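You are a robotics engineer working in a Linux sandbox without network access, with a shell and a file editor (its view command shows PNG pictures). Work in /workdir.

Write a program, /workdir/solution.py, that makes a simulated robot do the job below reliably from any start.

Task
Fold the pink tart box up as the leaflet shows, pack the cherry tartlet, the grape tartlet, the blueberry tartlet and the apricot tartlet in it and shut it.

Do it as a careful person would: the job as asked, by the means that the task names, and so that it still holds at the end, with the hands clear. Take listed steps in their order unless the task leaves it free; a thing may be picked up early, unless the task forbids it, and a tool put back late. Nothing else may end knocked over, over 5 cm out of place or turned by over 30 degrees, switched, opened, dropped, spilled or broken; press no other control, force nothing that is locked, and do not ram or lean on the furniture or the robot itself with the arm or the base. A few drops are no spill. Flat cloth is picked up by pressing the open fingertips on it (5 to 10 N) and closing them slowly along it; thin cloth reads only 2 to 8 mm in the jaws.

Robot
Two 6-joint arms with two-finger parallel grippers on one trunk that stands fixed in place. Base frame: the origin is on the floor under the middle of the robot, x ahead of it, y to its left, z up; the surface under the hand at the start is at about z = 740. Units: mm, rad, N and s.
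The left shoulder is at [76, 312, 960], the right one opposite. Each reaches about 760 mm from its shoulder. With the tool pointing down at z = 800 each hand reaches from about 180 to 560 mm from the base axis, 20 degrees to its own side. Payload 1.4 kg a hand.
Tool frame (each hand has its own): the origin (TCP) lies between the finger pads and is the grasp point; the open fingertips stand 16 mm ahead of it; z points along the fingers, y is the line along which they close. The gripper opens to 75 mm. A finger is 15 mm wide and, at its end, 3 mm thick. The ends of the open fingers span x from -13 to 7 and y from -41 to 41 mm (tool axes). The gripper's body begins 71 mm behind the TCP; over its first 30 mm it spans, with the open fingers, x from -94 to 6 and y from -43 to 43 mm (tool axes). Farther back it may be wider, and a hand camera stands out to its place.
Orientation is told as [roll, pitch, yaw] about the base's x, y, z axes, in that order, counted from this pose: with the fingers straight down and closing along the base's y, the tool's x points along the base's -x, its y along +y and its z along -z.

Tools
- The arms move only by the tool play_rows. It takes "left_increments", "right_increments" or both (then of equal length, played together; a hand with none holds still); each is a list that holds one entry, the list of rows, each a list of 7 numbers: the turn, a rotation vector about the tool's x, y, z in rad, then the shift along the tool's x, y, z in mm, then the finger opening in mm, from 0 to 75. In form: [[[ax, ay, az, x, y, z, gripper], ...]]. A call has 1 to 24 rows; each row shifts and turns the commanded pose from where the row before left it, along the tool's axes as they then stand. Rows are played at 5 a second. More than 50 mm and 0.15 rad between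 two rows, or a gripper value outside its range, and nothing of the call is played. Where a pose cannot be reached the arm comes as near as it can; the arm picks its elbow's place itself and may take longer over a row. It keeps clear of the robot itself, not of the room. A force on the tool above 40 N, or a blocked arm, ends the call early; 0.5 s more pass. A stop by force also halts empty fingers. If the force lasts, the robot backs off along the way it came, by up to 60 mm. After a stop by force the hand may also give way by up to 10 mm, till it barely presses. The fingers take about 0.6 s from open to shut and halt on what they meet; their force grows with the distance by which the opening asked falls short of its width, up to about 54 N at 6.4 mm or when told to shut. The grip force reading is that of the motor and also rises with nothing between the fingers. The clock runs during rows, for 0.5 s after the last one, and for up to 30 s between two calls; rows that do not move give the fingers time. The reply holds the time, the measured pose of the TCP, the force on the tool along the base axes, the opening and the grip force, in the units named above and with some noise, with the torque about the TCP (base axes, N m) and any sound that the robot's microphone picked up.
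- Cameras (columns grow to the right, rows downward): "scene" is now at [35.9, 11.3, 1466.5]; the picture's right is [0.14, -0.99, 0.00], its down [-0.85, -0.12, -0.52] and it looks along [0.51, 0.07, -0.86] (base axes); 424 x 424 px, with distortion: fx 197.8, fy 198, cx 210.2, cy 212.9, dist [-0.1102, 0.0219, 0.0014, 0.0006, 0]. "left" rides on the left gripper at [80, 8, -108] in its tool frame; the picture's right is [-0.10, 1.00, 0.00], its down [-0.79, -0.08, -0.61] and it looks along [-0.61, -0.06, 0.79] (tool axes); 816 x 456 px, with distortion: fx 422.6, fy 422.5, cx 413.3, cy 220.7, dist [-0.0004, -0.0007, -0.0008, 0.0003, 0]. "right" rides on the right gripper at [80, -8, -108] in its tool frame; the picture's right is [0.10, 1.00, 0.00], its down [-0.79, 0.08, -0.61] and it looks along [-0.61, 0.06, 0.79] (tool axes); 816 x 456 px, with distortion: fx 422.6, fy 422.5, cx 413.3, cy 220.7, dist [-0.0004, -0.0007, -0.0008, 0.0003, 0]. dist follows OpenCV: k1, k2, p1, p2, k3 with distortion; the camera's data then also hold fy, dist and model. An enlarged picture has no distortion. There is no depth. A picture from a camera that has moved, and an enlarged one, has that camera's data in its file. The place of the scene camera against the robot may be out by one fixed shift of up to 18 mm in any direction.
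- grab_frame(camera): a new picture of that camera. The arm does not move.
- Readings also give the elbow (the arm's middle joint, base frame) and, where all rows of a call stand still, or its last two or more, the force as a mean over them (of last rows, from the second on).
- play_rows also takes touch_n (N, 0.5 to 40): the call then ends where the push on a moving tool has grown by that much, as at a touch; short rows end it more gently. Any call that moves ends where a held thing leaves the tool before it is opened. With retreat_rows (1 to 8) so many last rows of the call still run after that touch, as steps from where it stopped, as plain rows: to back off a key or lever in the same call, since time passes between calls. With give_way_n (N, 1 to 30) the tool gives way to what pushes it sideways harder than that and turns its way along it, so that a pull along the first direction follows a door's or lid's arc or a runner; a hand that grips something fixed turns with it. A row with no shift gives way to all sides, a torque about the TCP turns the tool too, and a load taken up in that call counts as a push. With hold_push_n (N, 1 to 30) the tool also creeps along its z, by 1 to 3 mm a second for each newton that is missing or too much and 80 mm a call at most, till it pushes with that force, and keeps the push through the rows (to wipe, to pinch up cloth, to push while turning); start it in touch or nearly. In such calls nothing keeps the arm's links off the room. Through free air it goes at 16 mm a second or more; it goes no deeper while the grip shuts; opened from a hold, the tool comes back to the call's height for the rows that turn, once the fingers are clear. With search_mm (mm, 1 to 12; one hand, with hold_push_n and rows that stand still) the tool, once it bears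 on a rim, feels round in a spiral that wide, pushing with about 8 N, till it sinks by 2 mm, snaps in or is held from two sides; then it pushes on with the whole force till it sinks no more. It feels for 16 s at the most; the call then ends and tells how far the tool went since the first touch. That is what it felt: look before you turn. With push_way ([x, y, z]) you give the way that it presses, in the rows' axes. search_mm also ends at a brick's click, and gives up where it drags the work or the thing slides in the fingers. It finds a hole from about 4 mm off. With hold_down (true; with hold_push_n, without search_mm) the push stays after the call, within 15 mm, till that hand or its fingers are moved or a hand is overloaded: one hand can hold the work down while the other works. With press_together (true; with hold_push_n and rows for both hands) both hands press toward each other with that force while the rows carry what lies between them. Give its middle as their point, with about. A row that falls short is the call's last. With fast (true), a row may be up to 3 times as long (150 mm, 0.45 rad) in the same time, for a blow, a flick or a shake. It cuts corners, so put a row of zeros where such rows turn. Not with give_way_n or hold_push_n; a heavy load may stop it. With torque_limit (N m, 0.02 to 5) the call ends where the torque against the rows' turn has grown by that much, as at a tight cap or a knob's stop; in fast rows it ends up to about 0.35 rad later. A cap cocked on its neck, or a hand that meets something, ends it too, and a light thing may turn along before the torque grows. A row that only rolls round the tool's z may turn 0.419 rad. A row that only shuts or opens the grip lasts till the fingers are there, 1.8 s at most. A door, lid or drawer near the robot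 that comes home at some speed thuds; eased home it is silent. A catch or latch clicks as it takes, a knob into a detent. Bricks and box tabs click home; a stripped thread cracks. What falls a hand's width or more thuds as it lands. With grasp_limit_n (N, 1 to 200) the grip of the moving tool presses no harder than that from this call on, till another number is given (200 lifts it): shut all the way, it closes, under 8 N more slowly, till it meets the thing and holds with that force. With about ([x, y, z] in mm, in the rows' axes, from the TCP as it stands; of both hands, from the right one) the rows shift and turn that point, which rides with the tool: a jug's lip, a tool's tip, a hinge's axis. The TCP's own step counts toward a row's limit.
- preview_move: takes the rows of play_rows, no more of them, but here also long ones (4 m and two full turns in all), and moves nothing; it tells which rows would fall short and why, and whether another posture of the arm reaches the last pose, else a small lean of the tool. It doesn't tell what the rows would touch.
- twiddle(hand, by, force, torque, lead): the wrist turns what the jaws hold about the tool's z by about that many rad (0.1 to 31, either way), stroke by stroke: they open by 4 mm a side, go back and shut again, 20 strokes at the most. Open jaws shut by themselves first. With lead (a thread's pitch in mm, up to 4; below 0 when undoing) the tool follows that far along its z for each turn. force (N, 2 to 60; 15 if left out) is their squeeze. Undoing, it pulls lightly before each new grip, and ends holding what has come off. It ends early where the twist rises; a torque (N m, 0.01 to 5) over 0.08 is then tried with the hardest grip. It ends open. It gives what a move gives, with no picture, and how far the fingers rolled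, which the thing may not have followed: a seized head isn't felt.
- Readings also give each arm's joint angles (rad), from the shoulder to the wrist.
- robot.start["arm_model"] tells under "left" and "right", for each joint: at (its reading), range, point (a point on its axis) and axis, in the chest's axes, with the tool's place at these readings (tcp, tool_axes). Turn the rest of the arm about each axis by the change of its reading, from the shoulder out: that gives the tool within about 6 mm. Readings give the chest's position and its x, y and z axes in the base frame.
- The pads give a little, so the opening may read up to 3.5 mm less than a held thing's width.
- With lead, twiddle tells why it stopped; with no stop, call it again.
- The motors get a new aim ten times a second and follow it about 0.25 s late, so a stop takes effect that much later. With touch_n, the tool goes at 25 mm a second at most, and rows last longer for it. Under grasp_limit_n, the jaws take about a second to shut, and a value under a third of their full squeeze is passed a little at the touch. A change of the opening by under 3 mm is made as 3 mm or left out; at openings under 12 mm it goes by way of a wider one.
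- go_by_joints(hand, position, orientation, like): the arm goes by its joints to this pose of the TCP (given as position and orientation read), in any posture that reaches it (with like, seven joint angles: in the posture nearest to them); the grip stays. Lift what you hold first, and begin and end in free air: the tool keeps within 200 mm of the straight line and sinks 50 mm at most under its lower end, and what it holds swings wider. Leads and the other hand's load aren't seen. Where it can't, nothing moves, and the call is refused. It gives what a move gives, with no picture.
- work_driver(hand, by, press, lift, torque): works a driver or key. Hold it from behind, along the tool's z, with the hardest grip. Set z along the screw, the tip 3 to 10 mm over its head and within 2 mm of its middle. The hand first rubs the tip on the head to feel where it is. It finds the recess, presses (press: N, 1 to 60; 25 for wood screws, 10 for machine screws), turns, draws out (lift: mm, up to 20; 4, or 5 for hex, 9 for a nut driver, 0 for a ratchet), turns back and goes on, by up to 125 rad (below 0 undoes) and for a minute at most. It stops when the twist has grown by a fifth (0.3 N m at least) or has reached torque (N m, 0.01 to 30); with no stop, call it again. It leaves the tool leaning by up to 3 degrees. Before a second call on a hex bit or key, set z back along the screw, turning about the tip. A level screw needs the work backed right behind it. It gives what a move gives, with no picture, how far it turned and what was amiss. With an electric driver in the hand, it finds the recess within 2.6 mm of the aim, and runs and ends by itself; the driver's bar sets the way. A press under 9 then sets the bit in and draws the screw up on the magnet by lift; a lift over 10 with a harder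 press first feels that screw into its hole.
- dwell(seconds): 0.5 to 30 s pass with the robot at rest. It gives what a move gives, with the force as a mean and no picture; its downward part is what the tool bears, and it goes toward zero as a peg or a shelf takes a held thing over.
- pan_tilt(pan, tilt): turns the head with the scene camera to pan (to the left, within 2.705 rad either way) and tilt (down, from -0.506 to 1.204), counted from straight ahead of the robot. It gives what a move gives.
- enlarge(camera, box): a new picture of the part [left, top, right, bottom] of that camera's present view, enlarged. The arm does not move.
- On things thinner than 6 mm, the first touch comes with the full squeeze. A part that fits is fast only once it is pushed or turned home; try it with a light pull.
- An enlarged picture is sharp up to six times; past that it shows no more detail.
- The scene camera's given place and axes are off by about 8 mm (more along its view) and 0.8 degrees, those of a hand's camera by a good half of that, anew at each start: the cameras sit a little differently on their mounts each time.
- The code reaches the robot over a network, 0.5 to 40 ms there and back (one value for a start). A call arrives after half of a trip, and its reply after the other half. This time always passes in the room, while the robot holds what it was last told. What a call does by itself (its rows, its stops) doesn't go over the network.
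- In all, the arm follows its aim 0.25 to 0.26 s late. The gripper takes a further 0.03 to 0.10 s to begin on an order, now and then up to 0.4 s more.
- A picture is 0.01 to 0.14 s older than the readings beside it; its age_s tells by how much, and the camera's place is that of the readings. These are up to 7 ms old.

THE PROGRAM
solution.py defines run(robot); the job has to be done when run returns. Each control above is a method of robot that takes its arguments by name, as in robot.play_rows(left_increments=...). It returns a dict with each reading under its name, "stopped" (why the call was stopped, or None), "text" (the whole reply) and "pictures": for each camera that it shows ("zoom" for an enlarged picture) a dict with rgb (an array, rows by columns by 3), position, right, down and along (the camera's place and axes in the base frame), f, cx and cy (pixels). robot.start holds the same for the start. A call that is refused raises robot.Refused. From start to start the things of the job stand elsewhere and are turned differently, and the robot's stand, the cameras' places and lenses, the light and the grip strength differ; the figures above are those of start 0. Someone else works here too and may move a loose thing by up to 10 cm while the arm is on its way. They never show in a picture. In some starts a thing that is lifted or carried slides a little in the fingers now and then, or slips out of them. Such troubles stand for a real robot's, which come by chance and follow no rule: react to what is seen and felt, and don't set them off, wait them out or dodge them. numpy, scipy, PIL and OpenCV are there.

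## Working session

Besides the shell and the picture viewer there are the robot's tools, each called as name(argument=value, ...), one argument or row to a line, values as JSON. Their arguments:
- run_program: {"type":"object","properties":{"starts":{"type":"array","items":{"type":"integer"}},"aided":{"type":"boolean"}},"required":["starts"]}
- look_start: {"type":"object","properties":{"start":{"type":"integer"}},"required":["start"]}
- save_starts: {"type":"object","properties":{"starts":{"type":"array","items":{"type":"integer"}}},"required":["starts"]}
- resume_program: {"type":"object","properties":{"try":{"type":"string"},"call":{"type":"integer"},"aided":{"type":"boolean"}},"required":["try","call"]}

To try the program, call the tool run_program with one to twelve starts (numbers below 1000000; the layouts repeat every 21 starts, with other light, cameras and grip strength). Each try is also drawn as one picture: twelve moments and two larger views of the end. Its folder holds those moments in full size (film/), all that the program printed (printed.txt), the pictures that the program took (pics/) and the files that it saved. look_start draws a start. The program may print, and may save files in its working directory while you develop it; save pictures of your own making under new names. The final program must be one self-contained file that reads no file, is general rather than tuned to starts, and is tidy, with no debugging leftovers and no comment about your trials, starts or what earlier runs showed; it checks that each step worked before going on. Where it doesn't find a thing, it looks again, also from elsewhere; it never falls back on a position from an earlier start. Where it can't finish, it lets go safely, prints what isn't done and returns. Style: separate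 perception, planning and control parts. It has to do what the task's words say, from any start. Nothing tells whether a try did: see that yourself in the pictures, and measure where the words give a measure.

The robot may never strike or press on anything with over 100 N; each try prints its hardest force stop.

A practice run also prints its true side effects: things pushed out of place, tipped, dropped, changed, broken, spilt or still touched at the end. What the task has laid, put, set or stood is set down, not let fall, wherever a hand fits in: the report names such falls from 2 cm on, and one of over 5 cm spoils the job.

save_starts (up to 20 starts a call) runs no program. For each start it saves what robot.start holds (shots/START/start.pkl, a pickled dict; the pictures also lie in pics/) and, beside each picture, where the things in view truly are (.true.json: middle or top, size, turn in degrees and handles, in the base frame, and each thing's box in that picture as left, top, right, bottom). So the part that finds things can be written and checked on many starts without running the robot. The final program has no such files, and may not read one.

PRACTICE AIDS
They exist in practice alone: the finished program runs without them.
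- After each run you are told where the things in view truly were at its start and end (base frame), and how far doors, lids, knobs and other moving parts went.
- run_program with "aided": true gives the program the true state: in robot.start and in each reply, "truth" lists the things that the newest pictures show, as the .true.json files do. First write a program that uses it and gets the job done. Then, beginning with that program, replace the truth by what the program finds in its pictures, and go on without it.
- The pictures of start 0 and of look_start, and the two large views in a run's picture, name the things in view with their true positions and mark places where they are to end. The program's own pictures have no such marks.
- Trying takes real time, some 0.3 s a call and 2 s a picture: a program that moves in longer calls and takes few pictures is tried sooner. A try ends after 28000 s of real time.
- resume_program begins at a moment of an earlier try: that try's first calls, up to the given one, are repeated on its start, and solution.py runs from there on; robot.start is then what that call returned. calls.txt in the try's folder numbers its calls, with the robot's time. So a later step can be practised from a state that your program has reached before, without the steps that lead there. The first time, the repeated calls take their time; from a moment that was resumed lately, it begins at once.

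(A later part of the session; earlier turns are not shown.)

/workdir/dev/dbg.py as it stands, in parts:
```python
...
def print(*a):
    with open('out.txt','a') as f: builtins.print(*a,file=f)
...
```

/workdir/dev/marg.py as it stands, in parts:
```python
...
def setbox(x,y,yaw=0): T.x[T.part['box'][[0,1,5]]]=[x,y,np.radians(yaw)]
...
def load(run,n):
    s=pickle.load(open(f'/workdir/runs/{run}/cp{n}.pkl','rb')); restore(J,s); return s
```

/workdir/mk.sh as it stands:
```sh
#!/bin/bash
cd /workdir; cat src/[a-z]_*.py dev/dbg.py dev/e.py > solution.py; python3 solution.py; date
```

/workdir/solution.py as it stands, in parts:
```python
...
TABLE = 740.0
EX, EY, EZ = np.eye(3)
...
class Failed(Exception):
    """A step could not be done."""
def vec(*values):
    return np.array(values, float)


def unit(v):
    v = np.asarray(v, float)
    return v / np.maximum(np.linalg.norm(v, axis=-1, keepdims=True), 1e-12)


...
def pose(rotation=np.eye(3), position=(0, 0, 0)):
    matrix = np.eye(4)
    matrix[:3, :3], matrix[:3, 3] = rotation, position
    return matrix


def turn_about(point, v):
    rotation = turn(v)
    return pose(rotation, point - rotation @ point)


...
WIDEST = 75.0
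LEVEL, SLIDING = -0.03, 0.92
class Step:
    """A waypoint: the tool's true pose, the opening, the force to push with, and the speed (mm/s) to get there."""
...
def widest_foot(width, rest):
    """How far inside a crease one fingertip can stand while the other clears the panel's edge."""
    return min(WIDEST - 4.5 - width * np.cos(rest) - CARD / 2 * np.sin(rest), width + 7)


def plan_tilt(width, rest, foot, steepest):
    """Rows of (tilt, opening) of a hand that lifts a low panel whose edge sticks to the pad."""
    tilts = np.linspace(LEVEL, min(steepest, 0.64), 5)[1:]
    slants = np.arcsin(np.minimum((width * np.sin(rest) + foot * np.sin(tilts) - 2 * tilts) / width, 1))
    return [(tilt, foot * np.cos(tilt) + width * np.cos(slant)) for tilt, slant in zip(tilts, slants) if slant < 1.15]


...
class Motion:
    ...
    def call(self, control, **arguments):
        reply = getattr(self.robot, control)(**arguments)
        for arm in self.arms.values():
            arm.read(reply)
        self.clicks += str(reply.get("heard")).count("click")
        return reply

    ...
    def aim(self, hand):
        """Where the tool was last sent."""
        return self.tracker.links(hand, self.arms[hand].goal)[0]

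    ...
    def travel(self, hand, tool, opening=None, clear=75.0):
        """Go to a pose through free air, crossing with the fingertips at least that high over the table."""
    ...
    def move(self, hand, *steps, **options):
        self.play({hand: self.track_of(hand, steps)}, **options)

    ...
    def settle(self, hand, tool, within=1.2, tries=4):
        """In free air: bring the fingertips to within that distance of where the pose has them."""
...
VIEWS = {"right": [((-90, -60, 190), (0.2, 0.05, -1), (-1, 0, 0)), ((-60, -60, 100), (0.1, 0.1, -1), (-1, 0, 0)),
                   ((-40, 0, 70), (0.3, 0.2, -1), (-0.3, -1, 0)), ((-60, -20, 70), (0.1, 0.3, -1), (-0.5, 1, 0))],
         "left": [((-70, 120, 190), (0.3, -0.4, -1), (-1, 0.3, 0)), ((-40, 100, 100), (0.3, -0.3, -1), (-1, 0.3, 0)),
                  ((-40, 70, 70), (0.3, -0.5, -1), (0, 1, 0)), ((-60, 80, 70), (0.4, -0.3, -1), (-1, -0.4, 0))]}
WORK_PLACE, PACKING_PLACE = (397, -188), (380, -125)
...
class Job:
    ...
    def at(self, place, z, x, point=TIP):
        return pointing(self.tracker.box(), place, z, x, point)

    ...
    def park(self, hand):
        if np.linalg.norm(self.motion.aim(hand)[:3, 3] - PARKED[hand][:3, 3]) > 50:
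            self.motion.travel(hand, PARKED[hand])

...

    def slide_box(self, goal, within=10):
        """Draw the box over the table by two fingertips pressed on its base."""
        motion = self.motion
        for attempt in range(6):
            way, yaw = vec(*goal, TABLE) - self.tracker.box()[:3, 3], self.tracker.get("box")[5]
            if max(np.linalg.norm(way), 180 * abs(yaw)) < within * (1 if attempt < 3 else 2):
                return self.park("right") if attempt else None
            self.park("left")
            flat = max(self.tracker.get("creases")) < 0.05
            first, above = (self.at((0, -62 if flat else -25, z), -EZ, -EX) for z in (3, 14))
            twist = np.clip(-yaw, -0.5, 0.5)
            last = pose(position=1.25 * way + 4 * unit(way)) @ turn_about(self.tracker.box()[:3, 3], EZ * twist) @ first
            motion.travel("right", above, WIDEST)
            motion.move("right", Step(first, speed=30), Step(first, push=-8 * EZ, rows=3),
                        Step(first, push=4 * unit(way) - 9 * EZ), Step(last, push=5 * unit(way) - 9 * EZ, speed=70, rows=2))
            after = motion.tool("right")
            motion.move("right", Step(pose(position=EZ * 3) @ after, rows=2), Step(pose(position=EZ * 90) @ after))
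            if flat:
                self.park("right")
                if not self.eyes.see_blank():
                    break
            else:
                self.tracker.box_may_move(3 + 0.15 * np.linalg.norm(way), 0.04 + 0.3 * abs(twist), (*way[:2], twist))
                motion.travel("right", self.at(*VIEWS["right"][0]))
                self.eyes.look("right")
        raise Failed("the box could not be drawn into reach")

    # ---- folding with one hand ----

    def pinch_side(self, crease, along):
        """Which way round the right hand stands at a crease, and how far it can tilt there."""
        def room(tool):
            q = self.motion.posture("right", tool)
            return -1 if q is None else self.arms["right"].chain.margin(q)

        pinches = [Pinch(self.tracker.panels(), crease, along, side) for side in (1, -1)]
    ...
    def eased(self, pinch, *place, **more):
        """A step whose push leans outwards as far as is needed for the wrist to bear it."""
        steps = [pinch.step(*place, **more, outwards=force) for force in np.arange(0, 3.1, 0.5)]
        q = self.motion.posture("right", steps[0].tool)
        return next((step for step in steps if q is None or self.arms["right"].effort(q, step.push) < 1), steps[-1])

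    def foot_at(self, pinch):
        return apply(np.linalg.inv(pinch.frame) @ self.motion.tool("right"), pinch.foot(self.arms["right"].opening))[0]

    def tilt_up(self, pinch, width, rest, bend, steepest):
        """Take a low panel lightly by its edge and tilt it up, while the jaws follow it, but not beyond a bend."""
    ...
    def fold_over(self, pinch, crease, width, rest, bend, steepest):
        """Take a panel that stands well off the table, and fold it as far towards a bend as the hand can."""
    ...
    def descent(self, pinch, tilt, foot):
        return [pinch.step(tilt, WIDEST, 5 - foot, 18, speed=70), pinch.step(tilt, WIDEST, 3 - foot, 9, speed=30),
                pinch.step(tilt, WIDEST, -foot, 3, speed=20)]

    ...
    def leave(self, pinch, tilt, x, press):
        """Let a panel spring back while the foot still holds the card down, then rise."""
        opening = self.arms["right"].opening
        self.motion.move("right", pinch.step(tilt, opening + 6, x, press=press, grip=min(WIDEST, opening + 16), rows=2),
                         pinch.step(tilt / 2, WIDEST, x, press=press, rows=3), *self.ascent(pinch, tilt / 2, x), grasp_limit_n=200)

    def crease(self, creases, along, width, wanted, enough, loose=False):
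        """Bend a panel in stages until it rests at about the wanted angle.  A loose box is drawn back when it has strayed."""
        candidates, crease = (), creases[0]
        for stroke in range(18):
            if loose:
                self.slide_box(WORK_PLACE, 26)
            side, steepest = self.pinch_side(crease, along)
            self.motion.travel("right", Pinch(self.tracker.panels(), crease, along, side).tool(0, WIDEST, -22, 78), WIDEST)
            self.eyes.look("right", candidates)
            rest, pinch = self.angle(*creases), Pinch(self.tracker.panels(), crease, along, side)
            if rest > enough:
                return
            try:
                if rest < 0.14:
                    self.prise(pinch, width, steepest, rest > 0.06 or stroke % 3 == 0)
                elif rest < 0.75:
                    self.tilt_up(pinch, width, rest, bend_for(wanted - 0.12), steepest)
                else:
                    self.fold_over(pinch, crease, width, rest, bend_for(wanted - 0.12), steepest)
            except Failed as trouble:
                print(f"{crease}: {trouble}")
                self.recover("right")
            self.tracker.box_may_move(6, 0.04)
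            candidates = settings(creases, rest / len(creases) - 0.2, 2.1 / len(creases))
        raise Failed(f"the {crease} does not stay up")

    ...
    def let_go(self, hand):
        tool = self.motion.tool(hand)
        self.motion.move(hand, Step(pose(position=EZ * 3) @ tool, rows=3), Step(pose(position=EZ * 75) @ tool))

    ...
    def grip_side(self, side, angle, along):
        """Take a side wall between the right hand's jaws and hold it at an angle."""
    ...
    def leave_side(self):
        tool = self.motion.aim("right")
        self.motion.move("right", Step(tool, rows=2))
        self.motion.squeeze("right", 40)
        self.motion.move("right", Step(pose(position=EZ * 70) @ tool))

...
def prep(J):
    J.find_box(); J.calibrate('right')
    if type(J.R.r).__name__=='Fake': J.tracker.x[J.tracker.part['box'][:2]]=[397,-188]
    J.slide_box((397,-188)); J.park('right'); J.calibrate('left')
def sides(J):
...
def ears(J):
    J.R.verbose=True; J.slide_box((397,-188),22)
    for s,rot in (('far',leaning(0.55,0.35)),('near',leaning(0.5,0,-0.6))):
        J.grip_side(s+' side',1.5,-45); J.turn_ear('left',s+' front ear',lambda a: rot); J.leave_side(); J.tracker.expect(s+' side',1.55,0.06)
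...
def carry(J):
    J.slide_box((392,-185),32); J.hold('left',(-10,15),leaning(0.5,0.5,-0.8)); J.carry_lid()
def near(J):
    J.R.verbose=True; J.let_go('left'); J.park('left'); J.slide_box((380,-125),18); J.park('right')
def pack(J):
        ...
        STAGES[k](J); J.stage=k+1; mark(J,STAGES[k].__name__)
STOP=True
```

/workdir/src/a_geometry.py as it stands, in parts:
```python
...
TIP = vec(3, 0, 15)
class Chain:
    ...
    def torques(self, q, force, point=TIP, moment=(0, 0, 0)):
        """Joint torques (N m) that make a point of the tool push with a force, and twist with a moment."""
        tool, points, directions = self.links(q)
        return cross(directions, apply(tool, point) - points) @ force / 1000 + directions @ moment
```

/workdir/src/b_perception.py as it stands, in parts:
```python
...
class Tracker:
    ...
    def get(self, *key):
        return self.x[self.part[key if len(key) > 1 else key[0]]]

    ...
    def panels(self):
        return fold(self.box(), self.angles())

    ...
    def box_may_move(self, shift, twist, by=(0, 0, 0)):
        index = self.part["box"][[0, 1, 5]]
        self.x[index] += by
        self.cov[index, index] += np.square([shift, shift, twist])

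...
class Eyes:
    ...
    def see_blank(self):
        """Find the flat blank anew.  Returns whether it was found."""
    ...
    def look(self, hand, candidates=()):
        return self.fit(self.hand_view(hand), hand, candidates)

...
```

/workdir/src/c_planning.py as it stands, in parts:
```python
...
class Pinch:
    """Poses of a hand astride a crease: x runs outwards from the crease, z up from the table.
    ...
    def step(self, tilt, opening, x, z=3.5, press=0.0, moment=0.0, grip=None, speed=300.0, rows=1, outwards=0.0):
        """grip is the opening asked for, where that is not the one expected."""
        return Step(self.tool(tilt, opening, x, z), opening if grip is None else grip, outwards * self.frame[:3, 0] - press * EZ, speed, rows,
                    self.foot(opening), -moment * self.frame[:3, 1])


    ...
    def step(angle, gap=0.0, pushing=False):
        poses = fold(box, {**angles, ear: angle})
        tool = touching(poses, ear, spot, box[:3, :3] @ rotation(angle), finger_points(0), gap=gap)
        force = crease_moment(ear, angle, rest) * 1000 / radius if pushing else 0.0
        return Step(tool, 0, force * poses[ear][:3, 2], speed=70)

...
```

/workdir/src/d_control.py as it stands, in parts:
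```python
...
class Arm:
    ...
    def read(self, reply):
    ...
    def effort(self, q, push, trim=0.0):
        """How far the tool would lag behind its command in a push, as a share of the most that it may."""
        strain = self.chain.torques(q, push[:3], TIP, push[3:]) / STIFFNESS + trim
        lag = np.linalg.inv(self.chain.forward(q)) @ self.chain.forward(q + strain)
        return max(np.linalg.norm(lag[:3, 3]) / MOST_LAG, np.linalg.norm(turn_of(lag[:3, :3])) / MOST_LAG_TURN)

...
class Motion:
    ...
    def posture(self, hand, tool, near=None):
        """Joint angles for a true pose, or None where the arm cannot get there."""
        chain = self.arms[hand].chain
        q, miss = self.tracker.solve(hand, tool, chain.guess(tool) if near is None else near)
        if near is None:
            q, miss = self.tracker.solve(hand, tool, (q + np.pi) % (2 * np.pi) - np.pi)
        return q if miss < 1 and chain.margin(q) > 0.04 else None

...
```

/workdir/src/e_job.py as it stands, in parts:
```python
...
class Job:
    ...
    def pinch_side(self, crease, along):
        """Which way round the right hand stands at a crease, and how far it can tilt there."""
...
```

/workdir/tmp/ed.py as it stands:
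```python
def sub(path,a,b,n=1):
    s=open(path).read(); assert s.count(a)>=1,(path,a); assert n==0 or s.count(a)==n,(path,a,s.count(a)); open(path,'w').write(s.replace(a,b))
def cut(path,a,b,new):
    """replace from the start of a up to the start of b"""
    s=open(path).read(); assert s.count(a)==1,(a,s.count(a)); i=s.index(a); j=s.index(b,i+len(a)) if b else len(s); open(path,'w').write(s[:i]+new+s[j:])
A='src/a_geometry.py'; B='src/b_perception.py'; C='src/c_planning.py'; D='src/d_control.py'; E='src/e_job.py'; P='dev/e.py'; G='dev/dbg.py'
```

```bash
cd /workdir && cat tmp/m.py | head -30; cat dev/marg.py | head -40; grep -nE "^#(4[5-9][0-9]|5[0-4][0-9]) (prise|tilt_up|fold_over)" runs/075_start13/out.txt | cut -c1-120 | head -50
```

```text
exec(open('dev/marg.py').read())
A=M.arms['right']
for c,al in (('far side',0),('far wing',-230),('far wing',-205)):
  for b in ((420,-188,0),(397,-188,0),(360,-188,0),(360,-130,0)):
    setbox(*b); side,_=J.pinch_side(c,al); P=Pinch(T.panels(),c,al,side); o=[]
    for inw in (2,0,-2,-4):
        o.append(' '.join(f'{19/A.effort(M.posture("right",s.tool),s.push):.0f}' for s in [P.step(t,45,-28,press=19,inwards=inw) for t in (0.2,0.33,0.46,0.6)]))
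    print(c,al,b,' | '.join(o))
"""joint margins of plans: exec after import"""
import sys,runpy,pickle,numpy as np
sys.path.insert(0,'/workdir/dev'); import dry
G=runpy.run_path('/workdir/solution.py'); globals().update(G); del print
np.set_printoptions(precision=2,suppress=True,linewidth=200)
F=dry.Fake(3,G); J=Job(F); M=J.motion; T=J.tracker
def setbox(x,y,yaw=0): T.x[T.part['box'][[0,1,5]]]=[x,y,np.radians(yaw)]
def margin(hand,steps):
    """least joint margin (with the push), the joint, least x of the hand's parts"""
    ch=M.arms[hand].chain; q=None; worst=(9,0); lx=999
    for s in steps:
        q0,miss=T.solve(hand,s.tool,ch.guess(s.tool) if q is None else q)
        if q is None: q0,miss=T.solve(hand,s.tool,(q0+np.pi)%(2*np.pi)-np.pi)
        q=q0
        if miss>1: return 'far'
        c=q+ch.torques(q,s.push[:3],TIP,s.push[3:])/STIFFNESS
        m=np.minimum(np.minimum(q,c)-ch.low,ch.high-np.maximum(q,c)); worst=min(worst,(round(m.min(),2),int(m.argmin())))
        lx=min(lx,min(p[:,0].min()-r for p,r in robot_shapes(ch.forward(c),ch.links(c)[1],s.opening or 0)[:4]))
    return f'{worst[0]:.2f}j{worst[1]}x{lx:.0f}'
BOXES=[(398,-190,0),(385,-200,5),(410,-200,-5),(410,-180,5),(385,-180,-5)]
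def over(hand,plan,label=''):
    o=[]
    for b in BOXES: setbox(*b); o.append(margin(hand,plan()))
    print(label,*o)
from scipy.spatial import ConvexHull
def cloud_of(hand,tool,opening):
    ch=M.arms[hand].chain; q=M.posture(hand,tool)
    if q is None: return None
    out=[]
    for c,pad in robot_shapes(tool,ch.links(q)[1],opening):
        w=np.random.RandomState(0).dirichlet(np.full(len(c),0.15),150); out.append((np.vstack([c,w@c]),pad))
    return out
def apart(lsteps,rsteps):
    """least distance between the arms"""
    from scipy.spatial.distance import cdist
    best=(999,)
    for a in lsteps:
        A=cloud_of('left',a.tool,a.opening or 0)
        for b in rsteps:
            B=cloud_of('right',b.tool,b.opening or 0)
28:#451 fold_over r[-33 -233 5][-78 -233 27] e[-3 -3 1] F[2 -0 18] g51/0 | NW=106 
32:#457 prise r[70 -234 4][128 -234 1] e[4 -4 1] F[-4 2 22] g58/1 | 
33:#458 prise r[71 -234 4][117 -234 1] e[2 -4 1] F[3 0 23] g46/15 | (400,-199,2)y-3 
34:#459 prise r[79 -234 4][116 -234 2] e[2 -4 0] F[-4 0 22] g37/16 | (399,-199,2)y-3 
35:#460 prise r[80 -234 5][101 -234 17] e[-4 -4 -3] F[-4 3 19] g24/0 | (400,-200,2)y-3 
38:#464 prise r[68 -233 4][126 -233 1] e[2 -3 1] F[-7 2 23] g58/0 | 
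39:#465 prise r[71 -232 4][120 -232 2] e[3 -2 1] F[3 -0 22] g49/17 | (401,-200,2)y-3 
40:#466 prise r[71 -232 5][104 -232 23] e[-5 -2 -2] F[-2 2 20] g38/0 | 
43:#470 prise r[68 -232 4][125 -232 1] e[2 -2 1] F[-9 2 23] g57/0 | 
44:#471 prise r[71 -233 4][120 -232 2] e[3 -2 1] F[3 -0 23] g48/16 | (403,-200,2)y-3 
45:#472 prise r[71 -233 5][105 -233 24] e[-4 -3 -1] F[-2 1 19] g39/0 | (403,-201,2)y-3 
48:#477 prise r[67 -230 4][125 -230 1] e[1 0 1] F[-6 0 23] g58/0 | 
49:#478 prise r[69 -230 4][120 -231 1] e[2 -1 0] F[1 -0 21] g50/16 | (404,-201,2)y-2 FW=1 
50:#479 prise r[82 -230 4][119 -229 2] e[2 0 0] F[-1 0 21] g38/11 | (404,-201,2)y-3 
51:#480 prise r[83 -230 4][107 -229 15] e[-3 1 -3] F[-2 -0 16] g26/0 | (404,-201,2)y-2 FW=0 
54:#484 prise r[68 -229 4][126 -230 1] e[2 1 0] F[-7 -0 22] g58/0 | 
55:#485 prise r[70 -229 4][120 -230 1] e[2 0 0] F[2 0 23] g50/16 | (405,-201,2)y-3 FW=1 
56:#486 prise r[72 -230 4][105 -230 21] e[-4 0 -2] F[-2 1 16] g37/0 | FW=4 
59:#490 prise r[67 -230 4][125 -230 1] e[1 0 1] F[-8 1 23] g58/0 | 
60:#491 prise r[70 -229 4][120 -230 2] e[2 0 1] F[4 -0 22] g50/17 | (407,-201,2)y-3 FW=8 
61:#492 prise r[80 -229 4][118 -229 1] e[1 1 0] F[-3 1 21] g39/17 | (406,-201,2)y-3 
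62:#493 prise r[84 -229 5][109 -229 17] e[-1 1 -1] F[-1 1 15] g28/0 | (406,-200,2)y-3 FW=3 
65:#497 prise r[67 -233 4][125 -234 1] e[1 -4 1] F[-7 2 22] g58/0 | 
66:#498 prise r[70 -232 4][120 -233 2] e[2 -3 1] F[1 2 21] g50/17 | (406,-200,2)y-4 FW=9 
67:#499 prise r[79 -233 4][118 -233 1] e[0 -3 0] F[0 -0 22] g39/17 | (405,-200,2)y-4 
68:#500 prise r[80 -233 5][113 -233 21] e[-0 -3 0] F[0 0 16] g37/16 | FW=39 
71:#504 tilt_up r[49 -233 4][124 -233 2] e[2 -3 1] F[-0 0 21] g75/1 | 
72:#505 tilt_up r[52 -233 4][117 -233 3] e[3 -3 1] F[3 1 18] g65/8 | FW=16 
73:#506 tilt_up r[54 -233 4][115 -233 10] e[0 -3 1] F[2 0 17] g61/6 | FW=26 
74:#507 tilt_up r[56 -232 5][113 -232 18] e[3 -2 1] F[2 0 17] g58/6 | (405,-199,2)y-4 FW=33 
75:#508 tilt_up r[57 -232 4][109 -231 24] e[4 -2 1] F[2 -1 16] g55/4 | (404,-199,2)y-4 FW=37 
76:#509 tilt_up r[60 -230 4][96 -230 23] e[3 0 -2] F[1 -0 13] g41/0 | (404,-199,2)y-5 FW=17 
79:#514 tilt_up r[50 -229 4][125 -229 3] e[3 1 1] F[-1 2 21] g75/1 | (403,-198,2)y-5 
80:#515 tilt_up r[51 -229 4][117 -229 3] e[2 1 1] F[2 1 18] g67/8 | (404,-198,2)y-5 FW=18 
81:#516 tilt_up r[52 -228 4][115 -228 10] e[0 2 1] F[2 1 17] g63/7 | (403,-198,2)y-5 FW=29 
82:#517 tilt_up r[56 -228 4][112 -228 18] e[3 2 1] F[2 2 17] g58/5 | FW=36 
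83:#518 tilt_up r[63 -225 4][103 -225 20] e[6 5 -1] F[2 0 14] g44/2 | (400,-196,2)y-7 FW=29 
84:#519 tilt_up r[67 -224 4][91 -223 17] e[10 6 -2] F[3 -0 9] g27/0 | (400,-195,2)y-7 FW=17 
87:#524 tilt_up r[49 -232 4][124 -232 3] e[2 -2 1] F[1 2 22] g75/1 | 
88:#525 tilt_up r[52 -232 4][117 -232 3] e[3 -2 1] F[2 0 18] g64/8 | (398,-195,2)y-8 FW=19 
89:#526 tilt_up r[53 -231 4][115 -231 10] e[0 -1 1] F[1 0 18] g62/6 | (397,-195,2)y-8 FW=29 
90:#527 tilt_up r[57 -231 5][112 -231 17] e[3 -1 1] F[2 0 17] g57/4 | (397,-194,2)y-8 FW=37 
91:#528 tilt_up r[64 -228 4][103 -228 19] e[6 2 -1] F[3 1 13] g42/2 | (395,-192,2)y-9 FW=29 
92:#529 tilt_up r[65 -227 4][98 -227 23] e[11 3 1] F[5 -0 9] g38/7 | (394,-192,2)y-10 FW=33 
95:#534 tilt_up r[49 -232 4][123 -233 3] e[2 -3 1] F[-0 1 21] g75/0 | 
96:#535 tilt_up r[51 -232 4][117 -232 4] e[2 -2 2] F[2 0 18] g66/8 | FW=19 
97:#536 tilt_up r[53 -232 4][115 -232 11] e[0 -2 1] F[2 1 18] g63/5 | FW=30 
98:#537 tilt_up r[54 -231 4][111 -231 18] e[2 -1 1] F[1 1 17] g59/3 | FW=41 
99:#538 tilt_up r[56 -230 4][105 -231 23] e[3 -0 1] F[2 0 17] g53/5 | (392,-190,2)y-11 FW=43 
100:#539 tilt_up r[61 -229 4][95 -229 22] e[4 1 -2] F[2 -0 9] g38/0 | (389,-188,2)y-12 FW=22 
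```

```bash
cd /workdir && cat > tmp/m.py <<'E'
exec(open('dev/marg.py').read())
A=M.arms['right']
for c,al in (('far side',0),('far wing',-230),('near wing',-230)):
  for b in ((397,-188,0),(360,-188,0)):
    setbox(*b); side,st=J.pinch_side(c,al); P=Pinch(T.panels(),c,al,side); o=[]
    for out in (0,3):
        o.append(' '.join(f'{A.effort(M.posture("right",s.tool),s.push):.2f}' for s in [P.step(t,45,-28,press=21,outwards=out) for t in (0.2,0.33,0.46,0.6)]))
    s=P.step(0.46,45,-28,press=21); q=M.posture('right',s.tool)
    print(c,al,b,side,round(st,2),' | '.join(o),q,A.chain.torques(q,s.push[:3],TIP,s.push[3:]))
log=pickle.load(open('runs/075_start13/log.pkl','rb'))
for n in (514,516,517,518,519):
    name,k,r=log[n-418]; print(n,len(k['right_increments'][0]),r['right_joint angles'],r['right_contact_force'],r['right_wrist_torque'],r['right_orientation'],r['right_position'],np.sum(k['right_increments'][0],0)[:6],[x for x in r if 'arm' in x or 'row' in x])
E
python3 tmp/m.py
```

```text
far side 0 (397, -188, 0) -1 0.46 0.84 1.00 1.16 1.33 | 0.62 0.75 0.90 1.06 [ 0.45  0.62  2.06  0.05  1.76 -1.16] [ 0.    7.99  4.78  1.35 -1.31  0.44]
far side 0 (360, -188, 0) -1 0.48 0.74 0.90 1.07 1.25 | 0.52 0.65 0.79 0.98 [ 0.5   0.54  2.21 -0.02  1.78 -1.12] [ 0.    7.23  4.4   1.26 -1.35  0.44]
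far wing -230 (397, -188, 0) 1 0.46 0.83 0.99 1.15 1.32 | 0.61 0.74 0.89 1.04 [-0.47  0.61  2.06  0.05  1.37  1.14] [ 0.    7.93  4.74  1.31  1.33 -0.44]
far wing -230 (360, -188, 0) 1 0.5 0.73 0.89 1.06 1.24 | 0.51 0.64 0.78 0.97 [-0.52  0.53  2.22 -0.01  1.35  1.1 ] [ 0.    7.18  4.36  1.22  1.36 -0.44]
near wing -230 (397, -188, 0) -1 0.66 0.40 0.46 0.61 0.81 | 0.53 0.47 0.52 0.68 [-0.44  0.84  1.63  1.1   1.76  1.17] [ 0.    6.11  2.   -2.2   0.32  0.44]
near wing -230 (360, -188, 0) -1 0.76 0.33 0.41 0.58 0.79 | 0.45 0.39 0.46 0.63 [-0.49  0.74  1.82  0.99  1.78  1.13] [ 0.    5.4   1.67 -2.2   0.26  0.44]
514 12 [-0.199, 0.915, 0.0, 1.426, 0.902, 1.566, -1.667] [-1.0, 1.5, 21.1] [0.03, 0.69, -0.02] [0.1, -0.016, 1.466] [469.9, -426.6, 753.6] [ -0.07  -0.11   0.01 -12.48  14.16 150.72] []
516 8 [-0.209, 0.803, 0.0, 1.628, 0.7, 1.543, -1.676] [2.5, 1.0, 16.8] [-0.17, 0.62, -0.05] [-0.012, -0.026, 1.466] [464.7, -425.8, 755.4] [ 0.05 -0.04 -0.01 -5.82 18.8  -0.31] []
517 8 [-0.218, 0.705, 0.0, 1.82, 0.475, 1.52, -1.682] [1.5, 2.4, 17.1] [-0.1, 0.57, -0.1] [-0.145, -0.033, 1.471] [462.6, -425.2, 756.0] [ 0.05 -0.01  0.01 -1.77 24.98  0.3 ] []
518 8 [-0.227, 0.635, 0.0, 2.002, 0.234, 1.484, -1.689] [2.4, 0.3, 13.6] [-0.11, 0.21, -0.11] [-0.279, -0.052, 1.482] [460.6, -422.5, 753.8] [ 0.04 -0.    0.01 -1.03 26.23  2.64] []
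519 8 [-0.237, 0.597, 0.0, 2.18, -0.04, 1.456, -1.702] [3.3, -0.4, 9.1] [-0.15, -0.03, -0.07] [-0.417, -0.054, 1.499] [455.8, -420.5, 748.7] [ 0.12 -0.01 -0.01 -1.34  8.77  1.24] []
```

```bash
cd /workdir && awk '/def tilt_up/,/def fold_over/' runs/067_start5/solution.py; grep -E "^#[0-9]+ (tilt_up|leave)" runs/067_start5/out.txt | cut -c1-120 | sed -n '1,62p'
```

```text
    def tilt_up(self, pinch, width, rest, bend, steepest):
        """Take a low panel lightly by its edge and tilt it up, while the jaws follow it, but not beyond a bend."""
        motion, arm, press, foot = self.motion, self.arms["right"], 19, widest_foot(width, rest)
        motion.move("right", *self.descent(pinch, LEVEL, foot), pinch.step(LEVEL, WIDEST, -foot, press=press, rows=3))
        motion.move("right", pinch.step(LEVEL, WIDEST - 5, -foot, press=press, grip=WIDEST - 22, rows=6), grasp_limit_n=8.5)
        x, tilt, planned = self.foot_at(pinch), LEVEL, arm.opening
        for tilt, gap in plan_tilt(width, rest, planned - width * np.cos(rest), steepest):
            opening, planned = arm.opening + gap - planned, gap
            least = width * np.cos(min(bend, 2.3) - tilt) - x * np.cos(tilt)
            motion.move("right", pinch.step(tilt, max(opening, least), x, press=press + 5 * tilt, grip=max(opening - 8, least), rows=4, inwards=2))
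        motion.call("dwell", seconds=2)
        self.leave(pinch, tilt, x, press)

    def fold_over(self, pinch, crease, width, rest, bend, steepest):
#46 leave r[-89 1 72][-164 1 71] e[-0 1 2] F[2 1 0] g75/0 | (389,-192,2)y2 NS=12 
#49 tilt_up r[-61 -1 4][-136 -1 2] e[-2 -1 1] F[-3 0 20] g75/0 | (389,-192,1)y2 
#50 tilt_up r[-63 -1 4][-129 -1 3] e[-2 -1 1] F[-4 1 22] g66/13 | NS=13 
#51 tilt_up r[-62 0 4][-127 0 14] e[1 0 1] F[-6 0 21] g65/6 | NS=26 
#52 tilt_up r[-63 1 5][-122 0 23] e[1 0 1] F[-8 -1 23] g62/5 | NS=39 
#53 tilt_up r[-67 1 5][-116 0 31] e[-2 1 1] F[-6 0 24] g55/6 | (390,-192,1)y2 NS=51 
#54 tilt_up r[-73 1 6][-110 1 36] e[-7 1 2] F[-5 -0 24] g48/6 | NS=59 
#56 leave r[-65 1 73][-139 1 72] e[1 1 3] F[2 1 -0] g75/0 | (390,-192,2)y2 NS=29 
#59 tilt_up r[-56 -0 4][-130 -0 2] e[-1 -0 1] F[-4 1 19] g75/0 | (390,-192,1)y2 
#60 tilt_up r[-56 -1 4][-123 -1 2] e[-0 -1 1] F[-3 0 21] g67/10 | 
#61 tilt_up r[-59 1 4][-118 1 13] e[-0 1 1] F[-4 0 21] g60/8 | NS=47 
#62 tilt_up r[-61 1 5][-106 1 20] e[-1 1 1] F[-4 1 21] g48/5 | NS=70 
#63 tilt_up r[-61 1 5][-92 1 21] e[-1 1 -0] F[-6 0 23] g36/0 | NS=93 
#64 tilt_up r[-61 2 6][-78 1 18] e[-1 2 -0] F[-7 -1 20] g21/0 | NS=117 
#66 leave r[-59 1 73][-134 1 72] e[0 1 3] F[3 1 -0] g75/0 | (390,-192,2)y2 NS=64 
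#75 leave r[96 3 72][171 2 75] e[8 2 4] F[-7 -2 0] g75/0 | (390,-192,2)y2 FS=7 
#78 tilt_up r[62 3 3][137 3 1] e[3 3 -0] F[-2 -0 19] g75/0 | (390,-192,1)y2 
#79 tilt_up r[64 3 3][129 3 2] e[2 3 0] F[3 0 17] g65/9 | FS=8 
#80 tilt_up r[63 2 4][127 2 10] e[-1 2 0] F[3 0 17] g65/6 | FS=18 
#81 tilt_up r[65 2 4][125 2 18] e[-1 2 0] F[5 -0 18] g62/6 | FS=28 
#82 tilt_up r[66 2 4][121 1 24] e[1 1 0] F[3 0 16] g58/6 | FS=37 
#83 tilt_up r[73 0 5][116 -0 29] e[5 0 -0] F[7 1 9] g49/4 | (388,-193,1)y1 FS=42 
#85 leave r[76 3 71][151 3 74] e[9 3 3] F[-6 -2 1] g75/0 | (388,-193,2)y1 FS=19 
#88 tilt_up r[59 1 3][134 1 1] e[1 1 -0] F[-2 -2 21] g75/0 | (388,-193,1)y1 
#89 tilt_up r[59 2 3][126 1 1] e[0 1 -0] F[4 0 17] g67/5 | 
#90 tilt_up r[60 1 4][123 0 10] e[-1 1 0] F[4 0 17] g64/5 | FS=32 
#91 tilt_up r[64 1 4][120 0 17] e[3 0 0] F[4 -1 17] g57/7 | FS=42 
#92 tilt_up r[68 0 4][115 -0 23] e[6 -0 0] F[4 -0 13] g51/6 | FS=50 
#93 tilt_up r[77 -0 6][112 -1 28] e[13 -1 2] F[9 -2 4] g41/6 | (387,-193,1)y1 FS=57 
#95 leave r[70 2 71][145 2 74] e[8 2 3] F[-6 -1 1] g74/0 | (386,-193,2)y1 FS=29 
#98 tilt_up r[56 0 3][131 -0 1] e[1 -0 -0] F[-2 -1 22] g75/0 | (386,-193,1)y1 
#99 tilt_up r[57 0 3][122 -0 1] e[-0 0 -0] F[4 -0 16] g64/8 | 
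#100 tilt_up r[61 -0 4][118 -1 10] e[1 -1 0] F[3 1 16] g57/8 | FS=42 
#101 tilt_up r[67 -0 4][114 -1 16] e[6 -1 0] F[3 -0 17] g49/5 | FS=52 
#102 tilt_up r[72 -1 4][111 -1 20] e[12 -1 0] F[6 -0 12] g42/6 | FS=60 
#103 tilt_up r[73 -1 4][106 -2 24] e[15 -1 1] F[9 -1 6] g39/6 | FS=68 
#105 leave r[67 2 72][142 2 75] e[7 2 4] F[-7 -1 1] g75/0 | (385,-193,2)y1 FS=37 
#108 tilt_up r[53 0 3][128 -1 1] e[2 -0 -0] F[2 0 22] g75/0 | (385,-193,1)y1 
#109 tilt_up r[55 0 3][108 -1 1] e[-4 -0 -0] F[2 1 17] g53/5 | FS=52 
#110 tilt_up r[54 -1 4][99 -1 8] e[-4 -1 -0] F[4 0 18] g46/1 | FS=69 
#111 tilt_up r[54 -1 4][89 -1 12] e[-5 -1 -1] F[2 -0 18] g36/0 | FS=87 
#112 tilt_up r[53 -2 4][78 -2 12] e[-6 -2 -1] F[2 0 16] g26/0 | FS=105 
#113 tilt_up r[60 -1 5][73 -2 12] e[1 -1 -0] F[5 -2 9] g15/4 | FS=119 
#115 leave r[68 4 71][143 4 74] e[9 4 2] F[-5 -1 0] g75/0 | (385,-193,2)y1 FS=65 
#223 leave_side r[81 -43 14] e[-0 1 -1] F[-2 -0 1] g2/31 | 
#225 leave_side r[64 -44 86][104 -43 84] e[3 1 -0] F[-1 -1 -2] g40/0 | FBE=-8 
#249 leave_side r[-82 -43 16] e[-1 1 1] F[1 0 -0] g2/29 | 
#251 leave_side r[-54 -44 91][-94 -44 88] e[7 -0 4] F[-0 0 -2] g40/0 | NBE=-17 
#279 leave_side r[-79 0 15] e[-0 2 -1] F[1 -1 5] g2/30 | 
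#281 leave_side r[-53 -0 91][-93 -0 90] e[6 2 5] F[-0 1 -2] g40/0 | (388,-190,2)y-1 NBE=-19 
#376 leave r[-84 -234 73][-159 -234 72] e[2 -4 2] F[2 -1 0] g75/0 | NW=13 
#379 tilt_up r[-46 -233 4][-121 -233 2] e[1 -3 0] F[-2 1 19] g75/0 | 
#380 tilt_up r[-50 -233 4][-118 -233 3] e[-2 -3 1] F[-2 0 21] g68/15 | NW=16 
#381 tilt_up r[-51 -234 4][-115 -233 13] e[0 -3 0] F[-6 0 22] g65/6 | (386,-191,2)y0 NW=31 
#382 tilt_up r[-53 -234 4][-109 -234 22] e[-1 -4 0] F[-6 1 21] g58/10 | NW=46 
#383 tilt_up r[-54 -235 4][-100 -234 28] e[-3 -5 0] F[-6 1 22] g52/7 | NW=60 
#384 tilt_up r[-57 -236 4][-93 -235 31] e[-6 -5 0] F[-6 1 21] g45/6 | (387,-190,2)y0 NW=67 
#386 leave r[-52 -232 72][-127 -232 72] e[2 -2 2] F[2 -0 -0] g75/0 | NW=35 
#389 tilt_up r[-39 -234 4][-114 -234 2] e[2 -4 0] F[-3 -0 19] g75/0 | 
#390 tilt_up r[-40 -234 4][-102 -234 2] e[5 -4 0] F[-2 2 20] g62/6 | NW=54 
#391 tilt_up r[-39 -235 4][-91 -234 10] e[4 -4 -0] F[-6 0 20] g52/0 | NW=79 
#392 tilt_up r[-39 -235 4][-76 -235 15] e[5 -5 -1] F[-6 2 22] g39/2 | NW=106 
```

```bash
cd /workdir && python3 - <<'E'
exec(open('tmp/ed.py').read())
cut(E,'    def tilt_up(self','    def fold_over(','''    def tilt_up(self, pinch, width, rest, bend, steepest):
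        """Take a low panel lightly by its edge and tilt it up, while the jaws follow it, but not beyond a bend.

        The stroke is brisk, for the fingertips creep on the card; under a light grip the jaws follow but slowly.
        """
        motion, arm, press, foot = self.motion, self.arms["right"], 20, widest_foot(width, rest)
        force, closing = (4.5, 1.15) if rest < 0.5 else (8.5, 3.5)
        motion.move("right", *self.descent(pinch, LEVEL, foot), pinch.step(LEVEL, WIDEST, -foot, press=press, rows=3))
        motion.move("right", pinch.step(LEVEL, WIDEST - 5, -foot, press=press, grip=WIDEST - 22, rows=6), grasp_limit_n=force)
        x, tilt, opening, steps = self.foot_at(pinch), LEVEL, arm.opening, []
        for tilt, gap in plan_tilt(width, rest, opening - width * np.cos(rest), steepest):
            least = width * np.cos(min(bend, 2.3) - tilt) - x * np.cos(tilt)
            rows, opening = max(2, round((opening - gap) / closing)), gap
            steps.append(self.eased(pinch, tilt, max(gap, least), x + 4 * tilt, press=press + 3 * tilt, grip=max(gap - 12, least), rows=rows))
        motion.move("right", *steps)
        motion.call("dwell", seconds=1.5)
        self.leave(pinch, tilt, self.foot_at(pinch), press)

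''')
cut(E,'    def slide_box(self','    # ---- folding with one','''    def is_near(self, goal, within):
        return max(np.linalg.norm(self.tracker.box()[:2, 3] - goal), 180 * abs(self.tracker.get("box")[5])) < within

    def slide_blank(self, goal, within=10):
        """Draw the flat box over the table by two fingertips pressed on its base."""
        motion = self.motion
        for attempt in range(6):
            if self.is_near(goal, within * (1 if attempt < 3 else 2)):
                return
            way, twist = vec(*goal, TABLE) - self.tracker.box()[:3, 3], np.clip(-self.tracker.get("box")[5], -0.5, 0.5)
            first, above = (self.at((0, -62, z), -EZ, -EX) for z in (3, 14))
            last = pose(position=1.25 * way + 4 * unit(way)) @ turn_about(self.tracker.box()[:3, 3], EZ * twist) @ first
            motion.travel("right", above, WIDEST)
            motion.move("right", Step(first, speed=30), Step(first, push=-8 * EZ, rows=3),
                        Step(first, push=4 * unit(way) - 9 * EZ), Step(last, push=5 * unit(way) - 9 * EZ, speed=70, rows=2))
            self.let_go("right")
            self.park("right")
            if not self.eyes.see_blank():
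                break
        raise Failed("the box could not be drawn into reach")

    def move_box(self, goal, within):
        """Move the box by one of its raised side walls."""
        motion = self.motion
        for attempt in range(4):
            if self.is_near(goal, within * (1 if attempt < 2 else 2)):
                return
            self.park("left")
            box, there = self.tracker.box(), pose(position=(*goal, TABLE))
            self.grip_side("near side" if box[0, 3] > 370 else "far side", np.pi / 2, 10)
            tool = there @ np.linalg.inv(box) @ motion.aim("right")
            motion.move("right", Step(tool, speed=60))
            motion.settle("right", tool, 2)
            self.leave_side()
            way, twist = (there - box)[:2, 3], -self.tracker.get("box")[5]
            self.tracker.box_may_move(3 + 0.1 * np.linalg.norm(way), 0.04 + 0.2 * abs(twist), (*way, twist))
            motion.travel("right", self.at(*VIEWS["right"][0]), WIDEST)
            self.eyes.look("right")
        raise Failed("the box could not be moved into reach")

''')
sub(E,"self.slide_box(WORK_PLACE, 26)","self.move_box(WORK_PLACE, 26)")
s=open(P).read()
s=s.replace("J.slide_box((397,-188));","J.slide_blank(WORK_PLACE);").replace("J.slide_box((397,-188),22)","J.move_box(WORK_PLACE,22)").replace("J.slide_box((392,-185),32)","J.move_box(WORK_PLACE,28)").replace("J.slide_box((380,-125),18)","J.move_box(PACKING_PLACE,14)")
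open(P,'w').write(s)
E
./mk.sh && sed -i 's/^STOP=True/STOP=False/' solution.py && python3 dev/dry.py 5 | tail -3; ./mk.sh; grep -n "def box_may_move" -A12 src/b_perception.py
```

```text
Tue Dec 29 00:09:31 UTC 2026
5 ok 732 s; lowest over y>0/35: sides/hold/travel 39/71 sides/hold 26/58 sides/let_go -58/-36 sides2/hold/travel 32/54 sides2/let_go 18/259 pre/raise_front 19/38 roll/roll_front 27/34 pack/pack/take_tartlet 16/16 pack/pack/dsd/set_down_tartlet 24/24 lower/lower_lid/clamp_box 25/25 lower/lower_lid/unclamp_box 13/13 
 margins near/move_box 0.13 near/move_box/leave_side 0.13 pack/pack/search_for/travel 0.13 pack/pack/dsd/set_down_tartlet 0.13 lower/lower_lid/travel 0.10
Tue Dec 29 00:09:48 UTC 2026
363:    def box_may_move(self, shift, twist, by=(0, 0, 0)):
364-        index = self.part["box"][[0, 1, 5]]
365-        self.x[index] += by
366-        self.cov[index, index] += np.square([shift, shift, twist])
367-
368-    def arm_moved(self, hand, q):
369-        lasting = np.exp(-np.linalg.norm(q - self.seen_at[hand]) / WOBBLE_REACH) * 0.9
370-        index = self.part[hand, "wobble"]
371-        self.x[index] *= lasting
372-        self.cov[index, :] *= lasting
373-        self.cov[:, index] *= lasting
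374-        self.cov[index, index] += (1 - lasting ** 2) * WOBBLE ** 2
375-        self.seen_at[hand] = q.copy()
```

resume_program(
  try="runs/067_start13",
  call=417,
  aided=true,
)

```text
start 13: the program ran to its end; ended at 822 s after 119 calls; force stops 0; side effects: none; picture: runs/076_start13/film.png
truly, at the start (base frame, mm): pink tart box middle [510.0, -142.0, 742.0], turned 180.0 degrees; cherry tartlet middle [547.0, 182.0, 762.0], turned 100.0 degrees; grape tartlet middle [532.0, 267.0, 762.0], turned 123.0 degrees; blueberry tartlet middle [448.0, 164.0, 762.0], turned 146.0 degrees; apricot tartlet middle [433.0, 249.0, 762.0], turned 169.0 degrees; pink tart box right front ear middle [404.0, -29.0, 741.0], turned to 0.0 degrees (shut 90.0, open 0.0); pink tart box right side middle [404.0, -141.0, 742.0], turned to -0.0 degrees (shut 90.0, open 0.0); pink tart box front wall middle [510.0, -30.0, 741.0], turned to 0.0 degrees (shut 90.0, open 0.0); pink tart box wall top middle [510.0, -2.0, 741.0], turned to -0.0 degrees (shut 90.0, open 0.0); pink tart box right back ear middle [404.0, -252.0, 742.0], turned to -0.0 degrees (shut 90.0, open 0.0); pink tart box inner wall middle [510.0, 25.0, 741.0], turned to -0.0 degrees (shut 90.0, open 0.0); pink tart box back wall middle [510.0, -253.0, 742.0], turned to -0.0 degrees (shut 90.0, open 0.0); pastry board middle [490.0, 216.0, 746.0], turned 100.0 degrees; pink tart box left front ear middle [616.0, -29.0, 741.0], turned to 0.0 degrees (shut 90.0, open 0.0); pink tart box right lid wing middle [414.0, -362.0, 741.0], turned to 0.0 degrees (shut 90.0, open 0.0); pink tart box left side middle [616.0, -142.0, 742.0], turned to -0.0 degrees (shut 90.0, open 0.0)
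truly, at the end (base frame, mm): pink tart box middle [398.0, -199.0, 742.0], turned 174.0 degrees; pink tart box inside top [397.0, -201.0, 743.0], turned 174.0 degrees; grape tartlet middle [532.0, 267.0, 762.0], turned 123.0 degrees; pink tart box lid flap middle [363.0, -505.0, 760.0], turned to 63.9 degrees (shut 90.0, open 0.0); pink tart box wall top middle [407.0, -116.0, 790.0], turned to 90.9 degrees (shut 90.0, open 0.0); pink tart box inner wall middle [407.0, -120.0, 766.0], turned to 88.3 degrees (shut 90.0, open 0.0); pink tart box front wall middle [407.0, -113.0, 766.0], turned to 89.4 degrees (shut 90.0, open 0.0); pink tart box right side middle [317.0, -190.0, 766.0], turned to 90.0 degrees (shut 90.0, open 0.0); pink tart box left side middle [479.0, -208.0, 766.0], turned to 89.3 degrees (shut 90.0, open 0.0); pink tart box right lid wing middle [298.0, -410.0, 760.0], turned to 96.0 degrees (shut 90.0, open 0.0); pink tart box right back ear middle [334.0, -277.0, 766.0], turned to 87.1 degrees (shut 90.0, open 0.0); pink tart box lid middle [373.0, -415.0, 741.0], turned to 0.0 degrees (shut 90.0, open 0.0); pink tart box left back ear middle [442.0, -290.0, 766.0], turned to 85.4 degrees (shut 90.0, open 0.0); pink tart box left lid wing middle [449.0, -427.0, 761.0], turned to 90.6 degrees (shut 90.0, open 0.0); pink tart box back wall middle [385.0, -310.0, 742.0], turned to -0.1 degrees (shut 90.0, open 0.0); box leaflet middle [782.0, -228.0, 873.0], turned -93.0 degrees
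truly, parts that move: pink tart box right front ear turns from 90 (shut) to 0 (open) degrees: 0 at the start, 0 to 0 on the way, 0 at the end; pink tart box right side turns from 90 (shut) to 0 (open) degrees: -0 at the start, -0 to 90 on the way, 90 at the end; pink tart box front wall turns from 90 (shut) to 0 (open) degrees: 0 at the start, 0 to 89.4 on the way, 89.4 at the end; pink tart box wall top turns from 90 (shut) to 0 (open) degrees: -0 at the start, -0 to 90.9 on the way, 90.9 at the end; pink tart box right back ear turns from 90 (shut) to 0 (open) degrees: -0 at the start, -0 to 87.5 on the way, 87.1 at the end; pink tart box inner wall turns from 90 (shut) to 0 (open) degrees: -0 at the start, -0 to 88.3 on the way, 88.3 at the end; pink tart box back wall turns from 90 (shut) to 0 (open) degrees: -0 at the start, -0.1 to 0.1 on the way, -0.1 at the end; pink tart box left front ear turns from 90 (shut) to 0 (open) degrees: 0 at the start, 0 to 89.6 on the way, 89.6 at the end
```

```bash
cd /workdir && cat > dev/br.sh <<'E'
#!/bin/bash
# brief: only the angle changes per call
awk '/^== CP|FAILED|cut short|^END|SOUND/{print ""; print; next} /^#/{n=$2; i=index($0,"| "); t=substr($0,i+2); sub(/ +$/,"",t); if(t!=""){ if(n!=last) printf " %s:",n; last=n; printf "%s;",t}}' "$1"/out.txt | grep -v '^$' | cut -c1-${2:-1500}
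E
chmod +x dev/br.sh; dev/br.sh runs/076_start13 2500; grep -E "^#[0-9]+ tilt_up" runs/076_start13/out.txt | grep -v g75 | cut -c1-120
```

```text
 let_go:(398,-199,2)y-4 NS=90 FS=89 FFE=90 NBE=88 FBE=86 front=89 rim=91 inner=88; prise:NW=1;NW=2;NW=38; leave:NW=13; tilt_up:NW=16;NW=64; leave:NW=32; tilt_up:NW=58;NW=119; leave:NW=64; fold_over:(397,-200,2)y-4 NW=166;NW=101; leave:NW=96; prise:(398,-200,2)y-4; leave:(396,-200,2)y-5; prise:(398,-200,2)y-5 FW=1;FW=0;(399,-201,2)y-4;(400,-201,2)y-4 FW=3;(401,-202,2)y-4 FW=6;FW=2;(403,-202,2)y-4 FW=6;(402,-202,2)y-5 FW=15; leave:(401,-202,2)y-5; tilt_up:(402,-202,2)y-5 FW=17;(401,-202,2)y-5 FW=59; leave:FW=29; tilt_up:(402,-202,2)y-5 FW=30;(397,-199,2)y-6 FW=65; leave:FW=36; tilt_up:(398,-199,2)y-6 FW=55;FW=109; leave:FW=59; fold_over:FW=156;FW=99; leave:(397,-199,2)y-7 FW=91;
== CP 513 t=778 wings | (397,-199,2)y-7 NS=90 FS=89 NBE=87 FBE=86 front=89 rim=91 inner=88 NW=96 FW=91 
 prise:(397,-201,2)y-7;(397,-200,2)y-6;flap=46; leave:flap=18; tilt_up:flap=19;(397,-198,2)y-6 flap=65; leave:flap=33; tilt_up:(398,-199,2)y-6 flap=59;flap=117; leave:flap=64;
FAILED stop ['exp:2152', 'flap:2135']
END 536 821.7 (398,-199,2)y-6 NS=90 FS=89 NBE=87 FBE=85 front=89 rim=91 inner=88 flap=64 NW=96 FW=91 
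#428 tilt_up r[-46 -231 4][-121 -231 2] e[1 -1 1] F[-3 0 18] g74/0 | 
#429 tilt_up r[-51 -231 4][-117 -231 3] e[-2 -1 1] F[-3 -1 21] g66/13 | NW=16 
#430 tilt_up r[-60 -234 5][-99 -233 31] e[-2 -4 -1] F[-3 1 21] g47/5 | NW=64 
#435 tilt_up r[-42 -231 4][-116 -230 2] e[1 -0 1] F[-3 -0 19] g74/0 | 
#436 tilt_up r[-42 -230 4][-98 -230 1] e[7 0 0] F[-3 1 20] g56/5 | NW=58 
#437 tilt_up r[-40 -233 4][-68 -232 21] e[8 -3 -3] F[-4 2 23] g32/0 | NW=119 
#484 tilt_up r[49 -234 4][117 -235 3] e[1 -4 1] F[4 -0 19] g69/2 | (402,-202,2)y-5 FW=17 
#485 tilt_up r[56 -233 5][101 -233 32] e[2 -3 0] F[1 2 16] g52/4 | (401,-202,2)y-5 FW=59 
#492 tilt_up r[46 -230 4][113 -230 3] e[1 0 1] F[2 2 18] g68/6 | (402,-202,2)y-5 FW=30 
#493 tilt_up r[55 -227 5][91 -227 24] e[2 3 -1] F[2 -1 10] g41/2 | (397,-199,2)y-6 FW=65 
#499 tilt_up r[44 -230 4][100 -230 2] e[-4 0 0] F[0 1 20] g56/6 | (398,-199,2)y-6 FW=55 
#500 tilt_up r[43 -229 5][74 -229 19] e[-8 1 -1] F[-1 1 19] g35/0 | FW=109 
#523 tilt_up r[-24 -271 4][-24 -346 3] e[1 -3 1] F[-1 -2 22] g74/0 | 
#524 tilt_up r[-23 -275 5][-24 -339 3] e[2 -4 1] F[1 -2 18] g64/10 | flap=19 
#525 tilt_up r[-23 -286 5][-23 -320 31] e[2 -5 -1] F[0 -2 22] g43/4 | (397,-198,2)y-6 flap=65 
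#531 tilt_up r[-24 -268 4][-25 -321 2] e[1 5 0] F[1 0 21] g53/6 | (398,-199,2)y-6 flap=59 
#532 tilt_up r[-24 -264 4][-24 -292 24] e[1 9 -2] F[-0 2 25] g33/0 | flap=117 
```

```bash
cd /workdir && cat > tmp/scan.py <<'E'
import pickle,glob,numpy as np
for f in sorted(glob.glob('runs/*/log.pkl')):
    try: log=pickle.load(open(f,'rb'))
    except Exception: continue
    last={}
    for i,(n,k,r) in enumerate(log):
        for t in r.get('truth') or []:
            nm=t['name']
            if not (nm.endswith('tartlet') or nm in('pink tart box','pastry board','box leaflet')) or 'centre' not in t: continue
            c=np.array(t['centre'],float)
            if nm in last:
                j,p=last[nm]; d=np.linalg.norm((c-p)[:2])
                near=min(np.linalg.norm(np.array(log[m][2][h+'_position'])-q) for m in range(max(j-1,0),i+1) for h in('left','right') for q in (c,p) if h+'_position' in log[m][2])
                if d>12 and near>(130 if 'box' in nm else 50): print(f.split('/')[1],nm,j,i,n,p.round(),c.round(),round(near),r['clock'])
            last[nm]=(i,c)
E
python3 tmp/scan.py | cut -c1-150 | awk '{c[$1]++; if(c[$1]<=2) print}' | head -40
```

```text
Traceback (most recent call last):
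  File "/workdir/tmp/scan.py", line 6, in <module>
    for i,(n,k,r) in enumerate(log):
          ^^^^^^^
ValueError: too many values to unpack (expected 3)
```

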